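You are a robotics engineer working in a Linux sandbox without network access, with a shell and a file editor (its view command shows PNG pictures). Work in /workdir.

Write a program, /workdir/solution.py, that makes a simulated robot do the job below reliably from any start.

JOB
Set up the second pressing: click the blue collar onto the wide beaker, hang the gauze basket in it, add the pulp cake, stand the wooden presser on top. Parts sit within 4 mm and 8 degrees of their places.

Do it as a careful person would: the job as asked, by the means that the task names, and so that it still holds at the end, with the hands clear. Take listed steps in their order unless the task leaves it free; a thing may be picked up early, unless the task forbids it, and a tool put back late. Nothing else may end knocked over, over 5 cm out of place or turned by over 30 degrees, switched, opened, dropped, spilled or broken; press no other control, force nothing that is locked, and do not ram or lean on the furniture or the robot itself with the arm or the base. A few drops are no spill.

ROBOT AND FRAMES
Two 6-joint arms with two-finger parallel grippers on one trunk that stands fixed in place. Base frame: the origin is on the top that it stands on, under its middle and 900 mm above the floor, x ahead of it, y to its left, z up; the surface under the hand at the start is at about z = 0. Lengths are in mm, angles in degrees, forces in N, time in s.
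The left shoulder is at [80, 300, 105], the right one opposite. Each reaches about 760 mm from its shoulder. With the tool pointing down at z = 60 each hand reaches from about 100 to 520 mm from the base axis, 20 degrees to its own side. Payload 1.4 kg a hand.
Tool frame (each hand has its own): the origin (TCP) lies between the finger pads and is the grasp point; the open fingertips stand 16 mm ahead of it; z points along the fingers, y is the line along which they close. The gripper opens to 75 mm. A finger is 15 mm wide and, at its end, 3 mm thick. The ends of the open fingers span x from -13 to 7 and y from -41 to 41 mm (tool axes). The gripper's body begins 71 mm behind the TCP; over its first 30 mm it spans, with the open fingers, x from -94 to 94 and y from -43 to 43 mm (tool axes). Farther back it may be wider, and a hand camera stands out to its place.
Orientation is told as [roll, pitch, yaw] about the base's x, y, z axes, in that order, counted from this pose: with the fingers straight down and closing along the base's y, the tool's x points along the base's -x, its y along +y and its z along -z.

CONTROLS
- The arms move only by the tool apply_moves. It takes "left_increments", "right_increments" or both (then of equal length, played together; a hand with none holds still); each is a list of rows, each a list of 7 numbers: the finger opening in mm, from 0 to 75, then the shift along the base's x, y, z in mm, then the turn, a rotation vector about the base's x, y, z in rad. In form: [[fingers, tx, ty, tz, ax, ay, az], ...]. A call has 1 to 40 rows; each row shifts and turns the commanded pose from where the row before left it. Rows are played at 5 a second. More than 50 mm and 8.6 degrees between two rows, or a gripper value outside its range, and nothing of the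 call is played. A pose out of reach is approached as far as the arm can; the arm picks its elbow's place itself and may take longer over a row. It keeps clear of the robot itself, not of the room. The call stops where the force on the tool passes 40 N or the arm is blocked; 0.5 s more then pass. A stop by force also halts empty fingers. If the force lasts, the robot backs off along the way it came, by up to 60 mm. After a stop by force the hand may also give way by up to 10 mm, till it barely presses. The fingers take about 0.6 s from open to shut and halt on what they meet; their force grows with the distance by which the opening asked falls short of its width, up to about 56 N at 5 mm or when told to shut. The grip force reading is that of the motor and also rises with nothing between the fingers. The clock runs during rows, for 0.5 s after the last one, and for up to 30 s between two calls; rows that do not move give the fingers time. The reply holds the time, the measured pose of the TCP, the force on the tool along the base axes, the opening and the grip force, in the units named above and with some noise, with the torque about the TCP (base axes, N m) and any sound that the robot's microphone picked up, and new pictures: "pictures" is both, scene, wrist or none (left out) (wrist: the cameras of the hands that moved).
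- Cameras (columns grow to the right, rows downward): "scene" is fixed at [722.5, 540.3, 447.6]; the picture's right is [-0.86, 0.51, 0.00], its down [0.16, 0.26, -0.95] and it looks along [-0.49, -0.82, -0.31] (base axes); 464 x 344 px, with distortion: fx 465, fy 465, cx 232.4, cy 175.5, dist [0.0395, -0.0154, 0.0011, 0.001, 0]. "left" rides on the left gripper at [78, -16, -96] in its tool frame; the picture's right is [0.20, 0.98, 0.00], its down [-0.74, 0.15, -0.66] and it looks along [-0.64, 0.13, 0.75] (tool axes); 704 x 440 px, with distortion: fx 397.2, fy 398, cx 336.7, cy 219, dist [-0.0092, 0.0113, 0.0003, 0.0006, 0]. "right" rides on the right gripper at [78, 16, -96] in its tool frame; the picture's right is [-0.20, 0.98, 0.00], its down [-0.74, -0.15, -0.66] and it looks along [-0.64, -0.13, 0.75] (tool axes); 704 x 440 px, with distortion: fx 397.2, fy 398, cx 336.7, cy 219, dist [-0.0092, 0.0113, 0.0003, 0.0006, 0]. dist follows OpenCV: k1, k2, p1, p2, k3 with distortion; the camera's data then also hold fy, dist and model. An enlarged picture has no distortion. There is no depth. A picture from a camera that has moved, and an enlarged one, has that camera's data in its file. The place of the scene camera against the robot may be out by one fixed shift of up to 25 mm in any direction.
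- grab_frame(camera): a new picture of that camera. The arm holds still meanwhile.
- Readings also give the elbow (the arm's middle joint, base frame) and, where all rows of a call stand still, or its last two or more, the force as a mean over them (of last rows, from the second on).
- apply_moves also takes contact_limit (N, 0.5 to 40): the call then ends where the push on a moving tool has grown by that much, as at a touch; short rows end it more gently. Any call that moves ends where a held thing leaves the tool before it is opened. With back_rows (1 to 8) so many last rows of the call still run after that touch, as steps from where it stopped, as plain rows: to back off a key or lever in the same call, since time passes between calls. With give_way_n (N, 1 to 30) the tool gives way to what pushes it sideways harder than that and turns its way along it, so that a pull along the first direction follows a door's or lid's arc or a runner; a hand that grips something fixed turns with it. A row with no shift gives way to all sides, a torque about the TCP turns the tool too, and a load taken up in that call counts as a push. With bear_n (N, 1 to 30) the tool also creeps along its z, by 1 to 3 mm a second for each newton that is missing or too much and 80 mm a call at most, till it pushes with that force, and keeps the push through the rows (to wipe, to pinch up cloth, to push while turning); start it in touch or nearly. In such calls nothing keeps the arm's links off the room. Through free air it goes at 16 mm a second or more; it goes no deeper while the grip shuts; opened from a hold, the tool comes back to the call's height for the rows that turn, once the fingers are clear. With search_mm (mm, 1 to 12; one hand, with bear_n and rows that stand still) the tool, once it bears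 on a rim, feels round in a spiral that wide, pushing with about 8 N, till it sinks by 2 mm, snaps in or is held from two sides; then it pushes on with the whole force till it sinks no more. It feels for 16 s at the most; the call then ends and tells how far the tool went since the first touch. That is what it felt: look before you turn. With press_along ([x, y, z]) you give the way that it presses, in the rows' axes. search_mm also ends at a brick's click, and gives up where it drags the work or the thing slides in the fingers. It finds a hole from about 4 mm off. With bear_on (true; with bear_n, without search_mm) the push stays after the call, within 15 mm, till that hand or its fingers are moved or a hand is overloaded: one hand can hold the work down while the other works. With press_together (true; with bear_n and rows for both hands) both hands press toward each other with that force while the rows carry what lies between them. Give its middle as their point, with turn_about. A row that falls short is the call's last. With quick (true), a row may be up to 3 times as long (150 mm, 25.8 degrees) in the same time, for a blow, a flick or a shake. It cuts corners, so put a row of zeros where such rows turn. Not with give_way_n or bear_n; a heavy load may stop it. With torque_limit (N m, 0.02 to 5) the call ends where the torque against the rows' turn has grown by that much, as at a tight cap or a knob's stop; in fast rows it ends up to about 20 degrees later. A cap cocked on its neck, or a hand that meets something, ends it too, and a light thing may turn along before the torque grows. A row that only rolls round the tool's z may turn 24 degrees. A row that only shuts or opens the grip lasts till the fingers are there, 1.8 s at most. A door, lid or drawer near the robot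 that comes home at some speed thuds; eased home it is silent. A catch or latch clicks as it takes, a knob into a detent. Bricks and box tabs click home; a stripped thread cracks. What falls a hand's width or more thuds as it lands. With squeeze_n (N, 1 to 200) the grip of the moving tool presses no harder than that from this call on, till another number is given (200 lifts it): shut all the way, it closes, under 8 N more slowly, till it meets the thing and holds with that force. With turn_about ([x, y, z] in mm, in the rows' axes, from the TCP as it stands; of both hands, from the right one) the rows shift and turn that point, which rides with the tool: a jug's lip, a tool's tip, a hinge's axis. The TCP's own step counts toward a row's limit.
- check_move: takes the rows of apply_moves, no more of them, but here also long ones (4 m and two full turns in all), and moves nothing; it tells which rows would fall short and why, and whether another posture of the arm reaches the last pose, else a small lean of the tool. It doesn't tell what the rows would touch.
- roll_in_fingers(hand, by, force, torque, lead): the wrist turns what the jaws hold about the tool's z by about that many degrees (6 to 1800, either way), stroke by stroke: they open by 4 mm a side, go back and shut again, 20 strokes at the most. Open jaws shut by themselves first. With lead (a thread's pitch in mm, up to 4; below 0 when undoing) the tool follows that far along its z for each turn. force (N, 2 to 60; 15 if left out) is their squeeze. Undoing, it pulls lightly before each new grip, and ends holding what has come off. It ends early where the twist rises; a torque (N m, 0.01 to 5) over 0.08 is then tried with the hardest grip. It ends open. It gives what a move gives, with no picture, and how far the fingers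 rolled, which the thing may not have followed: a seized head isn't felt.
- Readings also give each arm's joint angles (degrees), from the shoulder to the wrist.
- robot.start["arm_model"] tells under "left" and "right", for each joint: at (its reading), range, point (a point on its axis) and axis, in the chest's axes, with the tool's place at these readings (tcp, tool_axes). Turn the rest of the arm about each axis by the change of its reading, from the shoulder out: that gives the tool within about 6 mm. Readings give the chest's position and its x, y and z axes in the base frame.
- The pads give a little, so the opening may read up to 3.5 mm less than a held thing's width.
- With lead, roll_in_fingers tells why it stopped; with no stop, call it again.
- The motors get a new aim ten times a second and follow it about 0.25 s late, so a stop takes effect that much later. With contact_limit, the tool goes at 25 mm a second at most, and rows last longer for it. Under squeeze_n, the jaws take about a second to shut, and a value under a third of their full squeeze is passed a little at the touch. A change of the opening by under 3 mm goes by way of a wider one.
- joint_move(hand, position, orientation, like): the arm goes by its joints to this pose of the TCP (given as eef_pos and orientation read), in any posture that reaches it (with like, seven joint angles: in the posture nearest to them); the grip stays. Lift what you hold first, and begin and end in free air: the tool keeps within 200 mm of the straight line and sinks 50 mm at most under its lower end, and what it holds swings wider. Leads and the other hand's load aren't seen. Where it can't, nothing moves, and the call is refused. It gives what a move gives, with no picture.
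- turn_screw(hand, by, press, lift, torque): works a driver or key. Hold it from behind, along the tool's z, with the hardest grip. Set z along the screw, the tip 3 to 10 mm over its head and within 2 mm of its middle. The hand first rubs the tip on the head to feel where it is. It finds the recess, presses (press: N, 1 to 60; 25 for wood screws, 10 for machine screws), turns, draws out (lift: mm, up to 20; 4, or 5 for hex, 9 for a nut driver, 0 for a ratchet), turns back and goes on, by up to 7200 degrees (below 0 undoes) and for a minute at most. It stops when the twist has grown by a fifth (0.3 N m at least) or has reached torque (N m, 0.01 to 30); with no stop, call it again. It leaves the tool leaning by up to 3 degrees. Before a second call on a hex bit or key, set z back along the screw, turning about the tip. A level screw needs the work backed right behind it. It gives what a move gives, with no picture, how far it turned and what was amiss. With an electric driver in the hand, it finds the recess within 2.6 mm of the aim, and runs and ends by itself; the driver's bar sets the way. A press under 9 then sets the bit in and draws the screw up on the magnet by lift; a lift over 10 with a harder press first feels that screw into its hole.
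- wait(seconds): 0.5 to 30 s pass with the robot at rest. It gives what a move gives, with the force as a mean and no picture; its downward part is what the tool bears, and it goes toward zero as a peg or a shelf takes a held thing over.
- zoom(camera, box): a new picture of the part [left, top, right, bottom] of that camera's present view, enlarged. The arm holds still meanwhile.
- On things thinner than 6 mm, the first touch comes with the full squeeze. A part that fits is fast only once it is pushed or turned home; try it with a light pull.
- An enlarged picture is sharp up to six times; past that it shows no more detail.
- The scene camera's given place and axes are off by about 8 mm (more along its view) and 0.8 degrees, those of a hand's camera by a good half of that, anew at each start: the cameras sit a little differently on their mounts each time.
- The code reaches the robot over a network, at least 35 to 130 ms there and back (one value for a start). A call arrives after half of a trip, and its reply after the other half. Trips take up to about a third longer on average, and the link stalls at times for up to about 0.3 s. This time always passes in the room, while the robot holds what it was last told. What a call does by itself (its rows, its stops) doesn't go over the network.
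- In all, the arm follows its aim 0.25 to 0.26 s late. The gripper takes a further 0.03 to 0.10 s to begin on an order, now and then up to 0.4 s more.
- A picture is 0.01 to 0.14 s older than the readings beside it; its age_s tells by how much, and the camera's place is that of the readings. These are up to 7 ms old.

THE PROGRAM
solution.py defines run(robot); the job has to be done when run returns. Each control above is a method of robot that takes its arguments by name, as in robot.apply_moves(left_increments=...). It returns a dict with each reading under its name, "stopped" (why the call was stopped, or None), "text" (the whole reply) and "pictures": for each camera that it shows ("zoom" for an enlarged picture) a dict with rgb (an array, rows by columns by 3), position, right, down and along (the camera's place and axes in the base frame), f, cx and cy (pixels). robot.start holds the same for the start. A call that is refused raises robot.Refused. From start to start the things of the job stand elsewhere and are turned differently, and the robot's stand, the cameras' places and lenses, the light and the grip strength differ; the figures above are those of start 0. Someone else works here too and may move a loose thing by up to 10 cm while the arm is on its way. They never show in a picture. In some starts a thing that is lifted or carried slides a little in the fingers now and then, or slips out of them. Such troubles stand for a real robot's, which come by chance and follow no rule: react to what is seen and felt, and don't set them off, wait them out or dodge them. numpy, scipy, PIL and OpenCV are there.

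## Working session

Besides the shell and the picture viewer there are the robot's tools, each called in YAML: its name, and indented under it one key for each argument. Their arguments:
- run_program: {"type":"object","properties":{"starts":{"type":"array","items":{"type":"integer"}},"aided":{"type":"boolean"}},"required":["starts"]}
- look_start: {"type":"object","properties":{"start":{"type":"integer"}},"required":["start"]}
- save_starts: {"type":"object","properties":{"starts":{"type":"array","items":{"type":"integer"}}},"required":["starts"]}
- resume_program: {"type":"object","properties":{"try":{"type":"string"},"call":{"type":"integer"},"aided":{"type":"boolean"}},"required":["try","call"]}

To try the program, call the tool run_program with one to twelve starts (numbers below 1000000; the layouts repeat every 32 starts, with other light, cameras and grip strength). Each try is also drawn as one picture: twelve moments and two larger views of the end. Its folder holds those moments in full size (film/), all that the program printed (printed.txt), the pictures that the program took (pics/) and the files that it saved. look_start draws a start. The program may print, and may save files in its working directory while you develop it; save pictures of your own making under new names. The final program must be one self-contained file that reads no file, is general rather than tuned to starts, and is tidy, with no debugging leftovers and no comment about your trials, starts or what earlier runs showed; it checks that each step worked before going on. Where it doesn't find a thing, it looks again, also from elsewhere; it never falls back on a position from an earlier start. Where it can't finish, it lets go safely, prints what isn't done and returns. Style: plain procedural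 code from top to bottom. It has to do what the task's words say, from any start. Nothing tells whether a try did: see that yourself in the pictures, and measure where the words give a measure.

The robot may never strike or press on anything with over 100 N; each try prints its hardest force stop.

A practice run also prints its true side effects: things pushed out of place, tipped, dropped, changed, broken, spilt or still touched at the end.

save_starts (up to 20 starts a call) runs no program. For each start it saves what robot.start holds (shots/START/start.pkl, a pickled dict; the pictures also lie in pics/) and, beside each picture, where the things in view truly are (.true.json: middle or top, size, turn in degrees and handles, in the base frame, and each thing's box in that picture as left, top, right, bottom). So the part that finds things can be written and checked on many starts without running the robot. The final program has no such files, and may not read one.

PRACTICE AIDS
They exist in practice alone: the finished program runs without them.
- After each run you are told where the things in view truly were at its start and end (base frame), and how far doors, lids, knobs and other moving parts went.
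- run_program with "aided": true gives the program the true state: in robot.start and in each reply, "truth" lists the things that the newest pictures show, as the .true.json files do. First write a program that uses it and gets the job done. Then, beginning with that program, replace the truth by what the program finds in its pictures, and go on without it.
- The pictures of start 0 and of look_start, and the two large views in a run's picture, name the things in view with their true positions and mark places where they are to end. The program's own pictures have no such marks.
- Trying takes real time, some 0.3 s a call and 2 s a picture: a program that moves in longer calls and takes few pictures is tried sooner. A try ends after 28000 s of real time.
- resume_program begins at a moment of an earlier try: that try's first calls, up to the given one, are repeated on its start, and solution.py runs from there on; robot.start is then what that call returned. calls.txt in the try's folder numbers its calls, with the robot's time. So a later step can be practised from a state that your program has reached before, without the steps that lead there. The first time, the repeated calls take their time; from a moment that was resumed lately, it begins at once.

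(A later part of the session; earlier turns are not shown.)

run_program:
  starts: [264,265,266,267,268,269,270,271]

```text
start 264: the program ran to its end; ended at 414 s after 250 calls; force stops 0; side effects: none; picture: runs/048_start264/film.png
truly, at the start (base frame, mm): wide steel beaker middle [228.0, 15.0, 40.0], turned -90.0 degrees; gauze basket middle [182.0, -175.0, 30.0], turned -105.0 degrees; pulp cake middle [372.0, -66.0, 15.0], turned -100.0 degrees; wooden presser middle [345.0, 45.0, 39.0], turned -90.0 degrees; blue collar middle [230.0, 189.0, 8.0], turned -164.0 degrees; strainer middle [446.0, 206.0, 76.0], turned -140.0 degrees; coconut pulp middle [511.0, 259.0, 67.0]; steel tumbler middle [344.0, -187.0, 53.0], turned -90.0 degrees; steel pot middle [513.0, 261.0, 50.0], turned -90.0 degrees; mixer cord middle [497.0, -223.0, 18.0]; square bowl middle [341.0, 417.0, 32.0], turned -78.0 degrees; kitchen scale tare button middle [545.0, -364.0, 19.0], slid to -0.0 (shut 0.0, open 2.0); garlic bowl middle [220.0, -330.0, 12.0], turned -90.0 degrees; chilli paste bowl middle [235.0, 397.0, 18.0], turned -90.0 degrees; square plate middle [296.0, 456.0, 8.0], turned -85.0 degrees; steel saucer middle [372.0, -66.0, 4.0], turned -100.0 degrees
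truly, at the end (base frame, mm): wide steel beaker middle [228.0, 15.0, 40.0], turned -90.0 degrees; gauze basket middle [197.0, -1.0, 75.0], turned -153.0 degrees; pulp cake middle [230.0, 16.0, 62.0], turned -55.0 degrees; wooden presser middle [229.0, 16.0, 114.0], turned -135.0 degrees; blue collar middle [199.0, 29.0, 78.0], turned 154.0 degrees; garlic bowl middle [220.0, -330.0, 12.0], turned -90.0 degrees; steel tumbler middle [344.0, -187.0, 53.0], turned -90.0 degrees; chilli paste bowl middle [235.0, 397.0, 18.0], turned -90.0 degrees; mixer plug middle [260.0, -573.0, 210.0], turned -180.0 degrees; square bowl middle [341.0, 417.0, 32.0], turned -78.0 degrees; socket switch middle [182.0, -580.0, 209.0], turned to 8.0 degrees (shut -8.0, open 8.0); strainer middle [446.0, 206.0, 76.0], turned -140.0 degrees; square plate middle [296.0, 456.0, 8.0], turned -85.0 degrees; coconut pulp middle [511.0, 259.0, 67.0]; steel pot middle [513.0, 261.0, 50.0], turned -90.0 degrees; mixer cord middle [497.0, -223.0, 18.0]
truly, parts that move: kitchen scale tare button slides from 0 (shut) to 2 (open) mm: -0 at the start, -0 to -0 on the way, -0 at the end; mixer speed dial turns from 0 (shut) to 105 (open) degrees: -0 at the start, -0 to -0 on the way, -0 at the end; mixer reset button slides from 0 (shut) to 3 (open) mm: -0 at the start, -0 to -0 on the way, -0 at the end; socket switch turns from -8 (shut) to 8 (open) degrees: 8 at the start, 8 to 8 on the way, 8 at the end
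The second pressing is set up.

start 265: the program ran to its end; ended at 391 s after 179 calls; force stops 0; side effects: none; picture: runs/048_start265/film.png
truly, at the start (base frame, mm): wide steel beaker middle [228.0, -185.0, 40.0], turned -90.0 degrees; gauze basket middle [211.0, -354.0, 30.0], turned -94.0 degrees; pulp cake middle [383.0, -283.0, 15.0], turned -88.0 degrees; wooden presser middle [345.0, -155.0, 39.0], turned -90.0 degrees; blue collar middle [135.0, -9.0, 8.0], turned 93.0 degrees; steel saucer middle [383.0, -283.0, 4.0], turned -88.0 degrees; square bowl middle [341.0, 217.0, 32.0], turned -78.0 degrees; steel tumbler middle [344.0, -387.0, 53.0], turned -90.0 degrees; mixer speed dial middle [524.0, -256.0, 89.0], turned to -0.0 degrees (shut 0.0, open 105.0); square plate middle [296.0, 256.0, 8.0], turned -85.0 degrees; teaspoon middle [500.0, 365.0, 7.0], turned -6.0 degrees; mixer cord middle [497.0, -423.0, 18.0]; chilli paste bowl middle [235.0, 197.0, 18.0], turned -90.0 degrees; mixer grinder middle [628.0, -302.0, 100.0], turned -132.0 degrees; coconut pulp middle [511.0, 60.0, 67.0]; steel pot middle [513.0, 61.0, 50.0], turned -90.0 degrees
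truly, at the end (base frame, mm): wide steel beaker middle [228.0, -185.0, 40.0], turned -90.0 degrees; gauze basket middle [203.0, -204.0, 92.0], turned -145.0 degrees; pulp cake middle [383.0, -283.0, 15.0], turned -88.0 degrees; blue collar middle [227.0, -152.0, 78.0], turned 91.0 degrees; steel tumbler middle [344.0, -387.0, 53.0], turned -90.0 degrees; square bowl middle [341.0, 217.0, 32.0], turned -78.0 degrees; square plate middle [296.0, 256.0, 8.0], turned -85.0 degrees; chilli paste bowl middle [235.0, 197.0, 18.0], turned -90.0 degrees; steel saucer middle [383.0, -283.0, 4.0], turned -88.0 degrees; mixer speed dial middle [524.0, -256.0, 89.0], turned to -0.0 degrees (shut 0.0, open 105.0); garlic bowl middle [220.0, -530.0, 12.0], turned -90.0 degrees; mixer cord middle [497.0, -423.0, 18.0]; teaspoon middle [500.0, 365.0, 7.0], turned -6.0 degrees; mixer coupler middle [628.0, -302.0, 184.0], turned to -0.0 degrees (shut 0.0, open 360.0); strainer middle [447.0, 6.0, 76.0], turned -139.0 degrees; mixer reset button middle [590.0, -196.0, 86.0], slid to -0.0 (shut 0.0, open 3.0)
truly, parts that move: mixer speed dial turns from 0 (shut) to 105 (open) degrees: -0 at the start, -0 to -0 on the way, -0 at the end; kitchen scale tare button slides from 0 (shut) to 2 (open) mm: -0 at the start, -0 to -0 on the way, -0 at the end; mixer reset button slides from 0 (shut) to 3 (open) mm: -0 at the start, -0 to -0 on the way, -0 at the end; top right counter unit drawer slides from 0 (shut) to 475 (open) mm: 0 at the start, 0 to 0 on the way, 0 at the end; mixer coupler turns from 0 (shut) to 360 (open) degrees: -0 at the start, -0 to -0 on the way, -0 at the end; socket switch turns from -8 (shut) to 8 (open) degrees: 8 at the start, 8 to 8 on the way, 8 at the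 end
Trying the basket again: stopped in row 19 (right hand): the held thing left the tool; the commanded pose is now the measured one.
Giving up: the basket is nowhere to be seen. Not in place: basket, cake, presser

start 266: the program ran to its end; ended at 492 s after 305 calls; force stops 0; side effects: none; picture: runs/048_start266/film.png
truly, at the start (base frame, mm): wide steel beaker middle [228.0, 15.0, 40.0], turned -90.0 degrees; gauze basket middle [165.0, -159.0, 30.0], turned -98.0 degrees; pulp cake middle [379.0, -52.0, 15.0], turned -87.0 degrees; wooden presser middle [345.0, 45.0, 39.0], turned -90.0 degrees; blue collar middle [238.0, 193.0, 8.0], turned 16.0 degrees; strainer middle [445.0, 206.0, 76.0], turned -140.0 degrees; coconut pulp middle [510.0, 259.0, 67.0]; steel tumbler middle [344.0, -187.0, 53.0], turned -90.0 degrees; steel pot middle [513.0, 261.0, 50.0], turned -90.0 degrees; mixer cord middle [497.0, -223.0, 18.0]; square bowl middle [341.0, 417.0, 32.0], turned -78.0 degrees; kitchen scale tare button middle [545.0, -364.0, 19.0], slid to -0.0 (shut 0.0, open 2.0); garlic bowl middle [220.0, -330.0, 12.0], turned -90.0 degrees; chilli paste bowl middle [235.0, 397.0, 18.0], turned -90.0 degrees; square plate middle [296.0, 456.0, 8.0], turned -85.0 degrees; steel saucer middle [379.0, -52.0, 4.0], turned -87.0 degrees
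truly, at the end (base frame, mm): wide steel beaker middle [232.0, 15.0, 40.0], turned -90.0 degrees; gauze basket middle [199.0, 1.0, 75.0], turned -159.0 degrees; pulp cake middle [231.0, 16.0, 62.0], turned -145.0 degrees; wooden presser middle [230.0, 15.0, 114.0], turned -135.0 degrees; blue collar middle [230.0, 48.0, 78.0], turned 92.0 degrees; garlic bowl middle [220.0, -330.0, 12.0], turned -90.0 degrees; steel tumbler middle [344.0, -187.0, 53.0], turned -90.0 degrees; chilli paste bowl middle [235.0, 397.0, 18.0], turned -90.0 degrees; square bowl middle [341.0, 417.0, 32.0], turned -78.0 degrees; socket switch middle [182.0, -580.0, 209.0], turned to 8.0 degrees (shut -8.0, open 8.0); strainer middle [445.0, 206.0, 76.0], turned -140.0 degrees; square plate middle [296.0, 456.0, 8.0], turned -85.0 degrees; coconut pulp middle [510.0, 259.0, 67.0]; steel pot middle [513.0, 261.0, 50.0], turned -90.0 degrees; mixer cord middle [497.0, -223.0, 18.0]; steel saucer middle [379.0, -52.0, 4.0], turned -87.0 degrees
truly, parts that move: kitchen scale tare button slides from 0 (shut) to 2 (open) mm: -0 at the start, -0 to -0 on the way, -0 at the end; mixer speed dial turns from 0 (shut) to 105 (open) degrees: -0 at the start, -0 to -0 on the way, -0 at the end; mixer reset button slides from 0 (shut) to 3 (open) mm: -0 at the start, -0 to -0 on the way, -0 at the end; socket switch turns from -8 (shut) to 8 (open) degrees: 8 at the start, 8 to 8 on the way, 8 at the end
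Trying the collar again: stopped in row 26 (left hand): the held thing left the tool; the commanded pose is now the measured one.
Trying the basket again: the fingers missed the basket.
The second pressing is set up.

start 267: the program ran to its end; ended at 344 s after 215 calls; force stops 0; side effects: none; picture: runs/048_start267/film.png
truly, at the start (base frame, mm): wide steel beaker middle [228.0, 115.0, 40.0], turned -90.0 degrees; gauze basket middle [163.0, -118.0, 30.0], turned -178.0 degrees; pulp cake middle [388.0, 56.0, 15.0], turned -94.0 degrees; wooden presser middle [165.0, -6.0, 39.0], turned 153.0 degrees; blue collar middle [250.0, 301.0, 8.0], turned 5.0 degrees; strainer middle [445.0, 308.0, 76.0], turned -141.0 degrees; coconut pulp middle [510.0, 360.0, 67.0]; steel pot middle [513.0, 361.0, 50.0], turned -90.0 degrees; kitchen scale tare button middle [545.0, -264.0, 19.0], slid to -0.0 (shut 0.0, open 2.0); garlic bowl middle [220.0, -230.0, 12.0], turned -90.0 degrees; mixer cord middle [497.0, -123.0, 18.0]; steel tumbler middle [344.0, -87.0, 53.0], turned -90.0 degrees; mixer plug middle [260.0, -473.0, 210.0], turned -180.0 degrees; kitchen scale middle [600.0, -350.0, 9.0], turned 180.0 degrees; square bowl middle [341.0, 517.0, 32.0], turned -78.0 degrees; steel saucer middle [388.0, 56.0, 4.0], turned -94.0 degrees
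truly, at the end (base frame, mm): wide steel beaker middle [228.0, 115.0, 40.0], turned -90.0 degrees; gauze basket middle [193.0, 112.0, 75.0], turned -173.0 degrees; wooden presser middle [226.0, 116.0, 114.0], turned -177.0 degrees; blue collar middle [258.0, 128.0, 78.0], turned 23.0 degrees; mixer plug middle [260.0, -473.0, 210.0], turned -180.0 degrees; garlic bowl middle [220.0, -230.0, 12.0], turned -90.0 degrees; strainer middle [445.0, 308.0, 76.0], turned -141.0 degrees; steel tumbler middle [344.0, -87.0, 53.0], turned -90.0 degrees; coconut pulp middle [510.0, 360.0, 67.0]; steel pot middle [513.0, 361.0, 50.0], turned -90.0 degrees; steel saucer middle [388.0, 56.0, 4.0], turned -94.0 degrees; kitchen scale tare button middle [545.0, -264.0, 19.0], slid to -0.0 (shut 0.0, open 2.0); mixer cord middle [497.0, -123.0, 18.0]; mixer speed dial middle [524.0, 44.0, 89.0], turned to -0.0 degrees (shut 0.0, open 105.0); mixer reset button middle [590.0, 104.0, 86.0], slid to -0.0 (shut 0.0, open 3.0); kitchen scale middle [600.0, -350.0, 9.0], turned 180.0 degrees
truly, parts that move: kitchen scale tare button slides from 0 (shut) to 2 (open) mm: -0 at the start, -0 to -0 on the way, -0 at the end; socket switch turns from -8 (shut) to 8 (open) degrees: 8 at the start, 8 to 8 on the way, 8 at the end; mixer speed dial turns from 0 (shut) to 105 (open) degrees: -0 at the start, -0 to -0 on the way, -0 at the end; mixer coupler turns from 0 (shut) to 360 (open) degrees: -0 at the start, -0 to -0 on the way, -0 at the end; mixer reset button slides from 0 (shut) to 3 (open) mm: -0 at the start, -0 to -0 on the way, -0 at the end
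The second pressing is set up.

start 268: the program ran to its end; ended at 350 s after 210 calls; force stops 0; side effects: none; picture: runs/048_start268/film.png
truly, at the start (base frame, mm): wide steel beaker middle [175.0, -61.0, 40.0], turned 94.0 degrees; gauze basket middle [190.0, -246.0, 30.0], turned -91.0 degrees; pulp cake middle [367.0, -183.0, 15.0], turned -96.0 degrees; wooden presser middle [345.0, -55.0, 39.0], turned -90.0 degrees; blue collar middle [168.0, 128.0, 8.0], turned 171.0 degrees; steel tumbler middle [344.0, -287.0, 53.0], turned -90.0 degrees; square bowl middle [341.0, 317.0, 32.0], turned -78.0 degrees; mixer cord middle [497.0, -323.0, 18.0]; square plate middle [296.0, 356.0, 8.0], turned -85.0 degrees; steel saucer middle [367.0, -183.0, 4.0], turned -96.0 degrees; strainer middle [447.0, 106.0, 76.0], turned -139.0 degrees; coconut pulp middle [511.0, 160.0, 67.0]; chilli paste bowl middle [235.0, 297.0, 18.0], turned -90.0 degrees; steel pot middle [513.0, 161.0, 50.0], turned -90.0 degrees; mixer speed dial middle [524.0, -156.0, 89.0], turned to -0.0 degrees (shut 0.0, open 105.0); teaspoon middle [500.0, 465.0, 7.0], turned -6.0 degrees
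truly, at the end (base frame, mm): wide steel beaker middle [175.0, -61.0, 40.0], turned 94.0 degrees; gauze basket middle [174.0, -98.0, 75.0], turned -91.0 degrees; wooden presser middle [176.0, -60.0, 114.0], turned -135.0 degrees; blue collar middle [149.0, -81.0, 78.0], turned -143.0 degrees; steel tumbler middle [344.0, -287.0, 53.0], turned -90.0 degrees; chilli paste bowl middle [235.0, 297.0, 18.0], turned -90.0 degrees; square bowl middle [341.0, 317.0, 32.0], turned -78.0 degrees; square plate middle [296.0, 356.0, 8.0], turned -85.0 degrees; peeled garlic clove middle [230.0, -431.0, 8.0]; garlic bowl middle [220.0, -430.0, 12.0], turned -90.0 degrees; peeled garlic clove middle [210.0, -428.0, 8.0]; steel saucer middle [367.0, -183.0, 4.0], turned -96.0 degrees; strainer middle [447.0, 106.0, 76.0], turned -139.0 degrees; mixer cord middle [497.0, -323.0, 18.0]; mixer speed dial middle [524.0, -156.0, 89.0], turned to -0.0 degrees (shut 0.0, open 105.0); coconut pulp middle [511.0, 160.0, 67.0]
truly, parts that move: mixer speed dial turns from 0 (shut) to 105 (open) degrees: -0 at the start, -0 to -0 on the way, -0 at the end; mixer reset button slides from 0 (shut) to 3 (open) mm: -0 at the start, -0 to -0 on the way, -0 at the end; kitchen scale tare button slides from 0 (shut) to 2 (open) mm: -0 at the start, -0 to -0 on the way, -0 at the end
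The second pressing is set up.

start 269: the program ran to its end; ended at 397 s after 252 calls; force stops 0; side effects: none; picture: runs/048_start269/film.png
truly, at the start (base frame, mm): wide steel beaker middle [163.0, 11.0, 40.0], turned -104.0 degrees; gauze basket middle [151.0, -146.0, 30.0], turned 166.0 degrees; pulp cake middle [350.0, -67.0, 15.0], turned -56.0 degrees; wooden presser middle [345.0, 45.0, 39.0], turned -90.0 degrees; blue collar middle [252.0, 203.0, 8.0], turned -106.0 degrees; strainer middle [446.0, 206.0, 76.0], turned -140.0 degrees; coconut pulp middle [511.0, 259.0, 67.0]; steel tumbler middle [344.0, -187.0, 53.0], turned -90.0 degrees; steel pot middle [513.0, 261.0, 50.0], turned -90.0 degrees; mixer cord middle [497.0, -223.0, 18.0]; square bowl middle [341.0, 417.0, 32.0], turned -78.0 degrees; kitchen scale tare button middle [545.0, -364.0, 19.0], slid to -0.0 (shut 0.0, open 2.0); garlic bowl middle [220.0, -330.0, 12.0], turned -90.0 degrees; chilli paste bowl middle [235.0, 397.0, 18.0], turned -90.0 degrees; square plate middle [296.0, 456.0, 8.0], turned -85.0 degrees; steel saucer middle [350.0, -67.0, 4.0], turned -56.0 degrees
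truly, at the end (base frame, mm): wide steel beaker middle [163.0, 11.0, 40.0], turned -104.0 degrees; gauze basket middle [154.0, 45.0, 75.0], turned 107.0 degrees; pulp cake middle [163.0, 11.0, 62.0], turned 3.0 degrees; wooden presser middle [163.0, 10.0, 114.0], turned -121.0 degrees; blue collar middle [142.0, -15.0, 78.0], turned -128.0 degrees; chilli paste bowl middle [235.0, 397.0, 18.0], turned -90.0 degrees; steel tumbler middle [344.0, -187.0, 53.0], turned -90.0 degrees; square bowl middle [341.0, 417.0, 32.0], turned -78.0 degrees; mixer plug middle [260.0, -573.0, 210.0], turned -180.0 degrees; strainer middle [446.0, 206.0, 76.0], turned -140.0 degrees; square plate middle [296.0, 456.0, 8.0], turned -85.0 degrees; coconut pulp middle [511.0, 259.0, 67.0]; steel pot middle [513.0, 261.0, 50.0], turned -90.0 degrees; mixer cord middle [497.0, -223.0, 18.0]; steel saucer middle [350.0, -67.0, 4.0], turned -56.0 degrees; kitchen scale tare button middle [545.0, -364.0, 19.0], slid to -0.0 (shut 0.0, open 2.0)
truly, parts that move: kitchen scale tare button slides from 0 (shut) to 2 (open) mm: -0 at the start, -0 to -0 on the way, -0 at the end; mixer speed dial turns from 0 (shut) to 105 (open) degrees: -0 at the start, -0 to -0 on the way, -0 at the end; top right counter unit drawer slides from 0 (shut) to 475 (open) mm: 0 at the start, 0 to 0 on the way, 0 at the end; mixer reset button slides from 0 (shut) to 3 (open) mm: -0 at the start, -0 to -0 on the way, -0 at the end; socket switch turns from -8 (shut) to 8 (open) degrees: 8 at the start, 8 to 8 on the way, 8 at the end
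The second pressing is set up.

start 270: the program ran to its end; ended at 520 s after 311 calls; force stops 0; side effects: none; picture: runs/048_start270/film.png
truly, at the start (base frame, mm): wide steel beaker middle [228.0, 15.0, 40.0], turned -90.0 degrees; gauze basket middle [183.0, -173.0, 30.0], turned -103.0 degrees; pulp cake middle [375.0, -50.0, 15.0], turned -89.0 degrees; wooden presser middle [345.0, 45.0, 39.0], turned -90.0 degrees; blue collar middle [240.0, 205.0, 8.0], turned -143.0 degrees; strainer middle [446.0, 206.0, 76.0], turned -140.0 degrees; coconut pulp middle [512.0, 259.0, 67.0]; steel tumbler middle [344.0, -187.0, 53.0], turned -90.0 degrees; steel pot middle [513.0, 261.0, 50.0], turned -90.0 degrees; mixer cord middle [497.0, -223.0, 18.0]; square bowl middle [341.0, 417.0, 32.0], turned -78.0 degrees; kitchen scale tare button middle [545.0, -364.0, 19.0], slid to -0.0 (shut 0.0, open 2.0); garlic bowl middle [220.0, -330.0, 12.0], turned -90.0 degrees; chilli paste bowl middle [235.0, 397.0, 18.0], turned -90.0 degrees; square plate middle [296.0, 456.0, 8.0], turned -85.0 degrees; steel saucer middle [375.0, -50.0, 4.0], turned -89.0 degrees
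truly, at the end (base frame, mm): wide steel beaker middle [228.0, 15.0, 40.0], turned -90.0 degrees; gauze basket middle [239.0, -20.0, 75.0], turned -71.0 degrees; wooden presser middle [229.0, 13.0, 114.0], turned -135.0 degrees; blue collar middle [202.0, -5.0, 78.0], turned -142.0 degrees; garlic bowl middle [220.0, -330.0, 12.0], turned -90.0 degrees; steel tumbler middle [344.0, -187.0, 53.0], turned -90.0 degrees; chilli paste bowl middle [235.0, 397.0, 18.0], turned -90.0 degrees; mixer plug middle [260.0, -573.0, 210.0], turned -180.0 degrees; square bowl middle [341.0, 417.0, 32.0], turned -78.0 degrees; socket switch middle [182.0, -580.0, 209.0], turned to 8.0 degrees (shut -8.0, open 8.0); strainer middle [446.0, 206.0, 76.0], turned -140.0 degrees; square plate middle [296.0, 456.0, 8.0], turned -85.0 degrees; coconut pulp middle [512.0, 259.0, 67.0]; steel pot middle [513.0, 261.0, 50.0], turned -90.0 degrees; mixer cord middle [497.0, -223.0, 18.0]; steel saucer middle [376.0, -50.0, 4.0], turned -89.0 degrees
truly, parts that move: kitchen scale tare button slides from 0 (shut) to 2 (open) mm: -0 at the start, -0 to -0 on the way, -0 at the end; mixer reset button slides from 0 (shut) to 3 (open) mm: -0 at the start, -0 to -0 on the way, -0 at the end; mixer speed dial turns from 0 (shut) to 105 (open) degrees: -0 at the start, -0 to -0 on the way, -0 at the end; socket switch turns from -8 (shut) to 8 (open) degrees: 8 at the start, 8 to 8 on the way, 8 at the end
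Trying the cake again: stopped in row 7 (right hand): the held thing left the tool; the commanded pose is now the measured one.
Trying the presser again: the presser has shifted in the fingers.
The second pressing is set up.

start 271: the program ran to its end; ended at 463 s after 297 calls; force stops 0; side effects: none; picture: runs/048_start271/film.png
truly, at the start (base frame, mm): wide steel beaker middle [228.0, 15.0, 40.0], turned -90.0 degrees; gauze basket middle [118.0, -148.0, 30.0], turned -39.0 degrees; pulp cake middle [372.0, -74.0, 15.0], turned -94.0 degrees; wooden presser middle [345.0, 45.0, 39.0], turned -90.0 degrees; blue collar middle [302.0, 183.0, 8.0], turned 180.0 degrees; strainer middle [446.0, 206.0, 76.0], turned -140.0 degrees; coconut pulp middle [512.0, 259.0, 67.0]; steel tumbler middle [344.0, -187.0, 53.0], turned -90.0 degrees; steel pot middle [513.0, 261.0, 50.0], turned -90.0 degrees; mixer cord middle [497.0, -223.0, 18.0]; square bowl middle [341.0, 417.0, 32.0], turned -78.0 degrees; kitchen scale tare button middle [545.0, -364.0, 19.0], slid to -0.0 (shut 0.0, open 2.0); garlic bowl middle [220.0, -330.0, 12.0], turned -90.0 degrees; chilli paste bowl middle [235.0, 397.0, 18.0], turned -90.0 degrees; square plate middle [296.0, 456.0, 8.0], turned -85.0 degrees; steel saucer middle [372.0, -74.0, 4.0], turned -94.0 degrees
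truly, at the end (base frame, mm): wide steel beaker middle [228.0, 15.0, 40.0], turned -90.0 degrees; gauze basket middle [197.0, 2.0, 75.0], turned -159.0 degrees; pulp cake middle [230.0, 14.0, 62.0], turned -51.0 degrees; wooden presser middle [230.0, 14.0, 114.0], turned -135.0 degrees; blue collar middle [229.0, 48.0, 78.0], turned 88.0 degrees; garlic bowl middle [220.0, -330.0, 12.0], turned -90.0 degrees; steel tumbler middle [344.0, -187.0, 53.0], turned -90.0 degrees; chilli paste bowl middle [235.0, 397.0, 18.0], turned -90.0 degrees; mixer plug middle [260.0, -573.0, 210.0], turned -180.0 degrees; square bowl middle [341.0, 417.0, 32.0], turned -78.0 degrees; strainer middle [446.0, 206.0, 76.0], turned -140.0 degrees; socket switch middle [182.0, -580.0, 209.0], turned to 8.0 degrees (shut -8.0, open 8.0); square plate middle [296.0, 456.0, 8.0], turned -85.0 degrees; coconut pulp middle [512.0, 259.0, 67.0]; steel pot middle [513.0, 261.0, 50.0], turned -90.0 degrees; mixer cord middle [497.0, -223.0, 18.0]
truly, parts that move: kitchen scale tare button slides from 0 (shut) to 2 (open) mm: -0 at the start, -0 to -0 on the way, -0 at the end; mixer reset button slides from 0 (shut) to 3 (open) mm: -0 at the start, -0 to -0 on the way, -0 at the end; mixer speed dial turns from 0 (shut) to 105 (open) degrees: -0 at the start, -0 to -0 on the way, -0 at the end; mixer coupler turns from 0 (shut) to 360 (open) degrees: -0 at the start, -0 to -0 on the way, -0 at the end; socket switch turns from -8 (shut) to 8 (open) degrees: 8 at the start, 8 to 8 on the way, 8 at the end
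The second pressing is set up.
```

View /workdir/runs/048_start265/film.png

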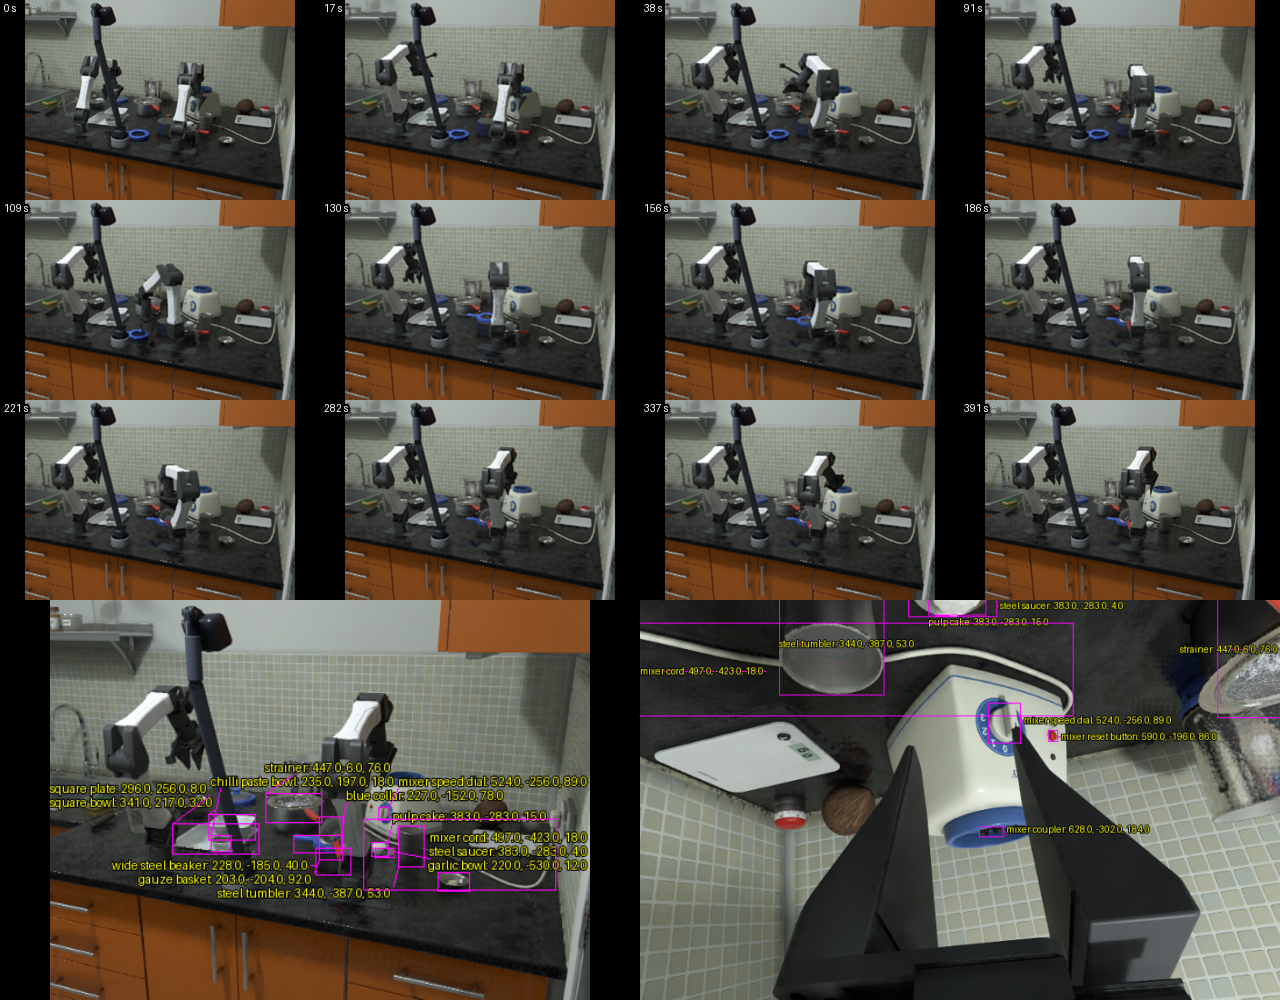

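```bash
cd /workdir; ls runs/048_start265/pics/*.png | xargs -n1 basename | tr '\n' ' '; echo; grep -n "" runs/048_start265/calls.txt | sed -n 80,180p | awk '{printf "%s %s %s | ", $1,$2,$4}'; echo; cat src/10_head.py
```

```text
000_left.png 000_right.png 000_scene.png 004_left.png 006_left.png 009_left.png 012_left.png 014_left.png 020_right.png 022_right.png 025_right.png 028_right.png 030_right.png 041_right.png 045_right.png 049_right.png 063_right.png 066_right.png 088_right.png 096_right.png 099_right.png 103_right.png 118_right.png 122_right.png 125_right.png 130_right.png 133_right.png 137_right.png 140_right.png 145_left.png 147_left.png 149_left.png 151_left.png 155_right.png 157_right.png 159_right.png 162_right.png 170_right.png 173_left.png 176_left.png 178_left.png 180_left.png 182_left.png 185_left.png 187_left.png 191_right.png 193_right.png 195_right.png 197_right.png 199_right.png 202_right.png 204_right.png 212_right.png 
80:80 162.3 apply_moves | 81:81 165.4 apply_moves | 82:82 167.1 apply_moves | 83:83 167.9 apply_moves | 84:84 169.9 apply_moves | 85:85 171.2 apply_moves | 86:86 172.2 apply_moves | 87:87 173.2 apply_moves | 88:88 175.6 apply_moves | 89:89 177.2 apply_moves | 90:90 178.5 apply_moves | 91:91 181.1 apply_moves | 92:92 186.4 apply_moves | 93:93 190.1 apply_moves | 94:94 190.3 check_move | 95:95 193.1 apply_moves | 96:96 193.9 apply_moves | 97:97 194.4 check_move | 98:98 196.8 apply_moves | 99:99 197.7 apply_moves | 100:100 198.3 check_move | 101:101 200.1 apply_moves | 102:102 200.9 apply_moves | 103:103 205.8 apply_moves | 104:104 206.2 check_move | 105:105 209.4 apply_moves | 106:106 210.2 apply_moves | 107:107 210.8 check_move | 108:108 214.2 apply_moves | 109:109 215.1 apply_moves | 110:110 215.7 check_move | 111:111 220.9 apply_moves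 | 112:112 221.8 apply_moves | 113:113 222.4 check_move | 114:114 225.9 apply_moves | 115:115 226.7 apply_moves | 116:116 229.8 apply_moves | 117:117 235.8 apply_moves | 118:118 236.8 apply_moves | 119:119 237.6 apply_moves | 120:120 240.3 apply_moves | 121:121 241.1 apply_moves | 122:122 243.4 apply_moves | 123:123 244.2 apply_moves | 124:124 246.4 apply_moves | 125:125 247.2 apply_moves | 126:126 253.3 apply_moves | 127:127 259.3 apply_moves | 128:128 260.2 apply_moves | 129:129 262.8 apply_moves | 130:130 263.6 apply_moves | 131:131 265.9 apply_moves | 132:132 266.7 apply_moves | 133:133 269.1 apply_moves | 134:134 269.9 apply_moves | 135:135 276.0 apply_moves | 136:136 282.3 apply_moves | 137:137 283.7 apply_moves | 138:138 284.0 check_move | 139:139 284.2 check_move | 140:140 286.8 apply_moves | 141:141 287.7 apply_moves | 142:142 290.9 apply_moves | 143:143 296.9 apply_moves | 144:144 297.7 apply_moves | 145:145 299.8 apply_moves | 146:146 300.6 apply_moves | 147:147 304.4 apply_moves | 148:148 305.2 apply_moves | 149:149 308.7 apply_moves | 150:150 309.5 apply_moves | 151:151 311.8 apply_moves | 152:152 312.6 apply_moves | 153:153 317.5 apply_moves | 154:154 318.3 apply_moves | 155:155 324.6 apply_moves | 156:156 325.4 apply_moves | 157:157 331.6 apply_moves | 158:158 337.3 apply_moves | 159:159 338.1 apply_moves | 160:160 340.2 apply_moves | 161:161 341.0 apply_moves | 162:162 344.9 apply_moves | 163:163 345.7 apply_moves | 164:164 349.2 apply_moves | 165:165 350.1 apply_moves | 166:166 352.3 apply_moves | 167:167 353.2 apply_moves | 168:168 358.0 apply_moves | 169:169 358.8 apply_moves | 170:170 365.2 apply_moves | 171:171 366.0 apply_moves | 172:172 372.3 apply_moves | 173:173 382.0 apply_moves | 174:174 383.4 apply_moves | 175:175 383.7 check_move | 176:176 383.9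 check_move | 177:177 386.8 apply_moves | 178:178 387.6 apply_moves | 179:179 390.6 apply_moves | 
"""Sets up the second pressing: collar onto the beaker, basket into the collar,
pulp cake into the basket, presser onto the cake.

Every part is round, so the hand cameras find it by fitting circles of known size.
Lengths are in mm and poses are (position, rotation matrix) in the base frame.
"""
from types import SimpleNamespace

import cv2
import numpy as np
from scipy.ndimage import gaussian_filter1d, maximum_filter
from scipy.optimize import least_squares

HANDS = ("left", "right")
UP = np.array([0.0, 0.0, 1.0])
TOOL_DOWN = np.diag([-1.0, 1.0, -1.0])
JOINTS = [0, 1, 3, 4, 5, 6]  # the six of the seven joint readings that move
BACKLASH = np.array([0.19, 0.05, 0.04, 0.09, 0.1, 0.1])  # degrees by which each link trails its joint's reading
SLACK = BACKLASH + [0.27, 0.9, 0.82, 0.65, 0.55, 0.5]  # and by which it trails its command
# What is unknown about an arm, as mean and spread: the zeros of its joints and a twist of the hand, in degrees,
# and the error of the tool's place in the starting posture, in mm.
ERROR_MEAN = np.array([0, 0.6, -0.5, 2, 0, 0.5, 0, -0.3, 0, 0.5, 0, -1.5])
ERROR_SPREAD = np.array([0.85, 0.7, 0.7, 2.2, 2.5, 2.1, 0.45, 0.45, 0.3, 1.5, 2, 1.7])

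# The parts, measured from the middle of their foot.
#   rings:   (radius, height, kind of edge that the circle makes in a picture)
#   profile: (radius, height) of the outside, from the foot up
#   search:  height and radii of the circles by which the part is first spotted
#   handle:  (inner radius, outer radius, height, colour)
#   mouth:   (radius, height) of the opening through which other parts show
PARTS = {
    "collar": dict(
        feature="blue", search=(13, (62.5, 40)), handle=(64, 127, 14, "blue"), mouth=(39, 12),
        rings=[(62.5, 15, "outline"), (62.0, 0.5, "outline"),
               (42.3, 15, "hole"), (40, 12.8, "hole"), (40, 10, "hole")],
        profile=[(62.0, 0.5), (62.5, 15)]),
    "beaker": dict(
        feature="light", search=(80, (55.4,)), rings=[(55.4, 79.6, "ridge")],
        profile=[(56, 0), (56, 80)]),
    "basket": dict(
        feature="steel", search=(58, (38.6,)), handle=(57, 118, 57, "red"), mouth=(37, 58),
        rings=[(38.6, 58, "ridge"), (47, 43, "step")],
        profile=[(36, 0), (38, 3), (38, 42), (47, 42.5), (47, 43), (38.5, 43.5), (39.5, 58)]),
    "cake": dict(
        feature="pulp", search=(22, (24,)),
        rings=[(23.5, 25, "outline"), (24.3, 21, "outline"), (24.3, 2, "outline")],
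        profile=[(24.3, 2), (24.3, 21), (23.5, 25)]),
    "presser": dict(
        feature="wood", search=(12, (33.5,)),
        rings=[(33.5, 1, "outline"), (33.5, 13.5, "outline"), (30, 16, "outline"),
               (15.2, 65, "outline"), (15.2, 73, "outline"), (11.5, 77.5, "outline")],
        profile=[(33.5, 1), (33.5, 13.5), (30, 16), (15, 16.5), (10, 25), (10, 58),
                 (15.2, 65), (15.2, 73), (11.5, 77.5)]),
    "tumbler": dict(
        feature="light", search=(104, (37.2,)), rings=[(37.2, 104, "ridge")],
        profile=[(32, 0), (37, 105)]),
    "pot": dict(
        feature="light", search=(100, (100,)), handle=(130, 250, 108, "red"), rings=[(100, 99.5, "outline")],
        profile=[(85, 0), (88, 96), (100, 99.5)]),
}
CLUTTER = ("tumbler", "pot")  # the tall things that stand near the work; the pot carries a strainer with a long handle

EMPTY = 1.5  # the opening under which shut fingers hold nothing

# How each part is taken and where it goes.
#   pinch:   radius and height on the part of the spot that the fingers close on
#   depth:   how far ahead of the TCP that spot lies;  pitch: the best lean of the fingers
#   opening: of the fingers on the way in;  width: the least and the most while they hold;  squeeze: in N
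#   onto:    the part that it is centred on
#   entry, seat: height of its foot over that part's foot as it reaches the rim and when it is home
#   off:     how far from the middle it may seem to sit; the collar and the basket centre themselves
#   doubt:   by how much a single look may be out
STEPS = {
    "collar": dict(pinch=(51.2, 10), depth=10, pitch=15, opening=46, width=(16, 28), squeeze=40,
                   onto="beaker", entry=80, seat=70, off=8, doubt=2),
    "basket": dict(pinch=(38.3, 54), depth=11, pitch=15, opening=26, width=(EMPTY, 10), squeeze=25,
                   onto="collar", entry=15, seat=-25, off=8, doubt=2),
    "cake": dict(pinch=(0, 16), depth=11, pitch=15, opening=75, width=(42, 57), squeeze=12,
                 onto="basket", entry=58, seat=6, off=1.5, doubt=2),
    "presser": dict(pinch=(0, 69), depth=-18, pitch=8, opening=52, width=(16, 35), squeeze=40,
                    onto="basket", entry=58, seat=30, off=2.0, doubt=1),
}
CAKE_TOP = 30  # over the foot of the basket that it lies in
TIPPED, HANDLE_ROLL = 77, 70.5  # the basket on its side: its tilt, and its handle's turn from straight down
RIGHTING_PATH = [(74, 100), (72, 62), (53, 66), (38, 73), (18, 78), (-10, 80), (-5, 110)]  # ahead of its foot, and up
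LEVEL = (2, 0.3)  # the doubt in height and tilt about a part that is known to stand level
ATTEMPTS = 14
PITCHES = (0, 8, 15, 22, 30)
YAWS = np.arange(-180, 180, 15.0)
CLEAR = 125  # a height above all the dishes on the counter
LOW_DISHES = 65  # and one above the bowls and plates
OVERHANG = 85  # and one under the strainer's handle
WORK_RADIUS = 450  # the parts of the job stand this close together
FAR_SIDE = 490  # the x from which tall appliances may stand

# Postures, the same for both arms.
PARKED = np.array([0, -28, 95, 80, 90, 0.0])
FIRST_LOOK = np.array([10, -25, 95, 82, 80, 60.0])
SURVEY = np.array([[42, -29, 104, 82, 62, 112], [20, -5, 80, 82, 63, 112],
                   [0, -22, 92, 82, 75, 112], [5, -28, 104, 82, 100, 112.0]])
WIDER_SURVEY = np.array([[0, -37, 103, 80, 114, 104], [-6, -19, 92, 73, 114, 92], [8, -20, 98, 84, 55, 98],
                         [40, -34, 104, 67, 107, 87], [33, -35, 97, 84, 86, 62], [60, -5, 85, 84, 90, 0],
                         [0, -22, 92, 82, 100, -112.0]])

# The right hand's camera in its tool frame; the left one is its mirror image.
MOUNT_POSITION = np.array([78.3, 16.1, -96.1])
MOUNT_AXES = np.array([[-0.2029, 0.9792, 0.0], [-0.7386, -0.1530, -0.6565], [-0.6428, -0.1332, 0.7543]]).T
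FINGERTIP = np.array([1, 0, 16.3])  # of the shut fingers
# A finger in the tool frame, y counted from its pad: its outline as the camera sees it, and convex pieces.
FINGER_OUTLINE = np.array([[8, 17.6, -40.5], [7.7, 6.6, -13.5], [7.2, 1.6, 15.6], [5, 0, 15.6],
                           [-4.9, 0, 16.4], [-17.8, -0.5, -0.5], [-48.5, 1.6, -35.5]])
FINGER_PIECES = [np.array([[7.5, 2.5, 16.5], [7, 0, 16.5], [-5, 0, 16.5], [-5, 2.5, 16.5],
                           [8, 6.6, -13.5], [8, 0, -13.5], [-29, 0, -13.5], [-29, 6.6, -13.5]]),
                 np.array([[8, 6.6, -13.5], [8, 0, -13.5], [-29, 0, -13.5], [-29, 6.6, -13.5],
                           [9, 24, -52], [9, 0, -52], [-70, 0, -52], [-70, 24, -52]]),
                 np.array([[x, y, z] for x in (11, -94) for y in (-60, 27) for z in (-51, -62)])]


class Setback(Exception):
    """A step didn't go as planned, and is worth another try."""


class DeadEnd(Exception):
    """The job can't be finished."""


# ---------------------------------------------------------------- geometry

def unit(v):
    return v / (np.linalg.norm(v, axis=-1, keepdims=True) + 1e-12)


def rotation(vector):
    return cv2.Rodrigues(np.array(vector, float))[0]


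def rotation_vector(matrix):
    skew = np.array([matrix[2, 1] - matrix[1, 2], matrix[0, 2] - matrix[2, 0], matrix[1, 0] - matrix[0, 1]]) / 2
    sine, cosine = np.linalg.norm(skew), (np.trace(matrix) - 1) / 2
    if sine < 1e-3 and cosine < 0:
        return cv2.Rodrigues(np.ascontiguousarray(matrix))[0].ravel()
    return skew * np.arctan2(sine, cosine) / max(sine, 1e-12)


def about_z(degrees):
    return rotation([0, 0, np.radians(degrees)])


def swing(a, b):
    """The shortest rotation that takes direction a to direction b."""
    axis = np.cross(a, b)
    return rotation(unit(axis) * np.arctan2(np.linalg.norm(axis), a @ b))


def angle_between(a, b):
    return np.degrees(np.arctan2(np.linalg.norm(np.cross(a, b)), a @ b))


def heading(v):
    return np.degrees(np.arctan2(v[..., 1], v[..., 0]))


def direction(degrees):
    a = np.radians(degrees)
    return np.stack([np.cos(a), np.sin(a), np.zeros_like(a)], -1)


def place_points(pose, points):
    return pose[0] + points @ pose[1].T


def compose(a, b):
    return a[0] + a[1] @ b[0], a[1] @ b[1]


def invert(pose):
    return -pose[1].T @ pose[0], pose[1].T


def circle(radius, height, count=48):
    return radius * direction(np.arange(count) * 360 / count) + height * UP


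def raised(pose, height):
    return pose[0] + height * UP, pose[1]


def apart(a, b):
    """The distance between two places, seen from above."""
    return np.linalg.norm((a - b)[..., :2], axis=-1)
```

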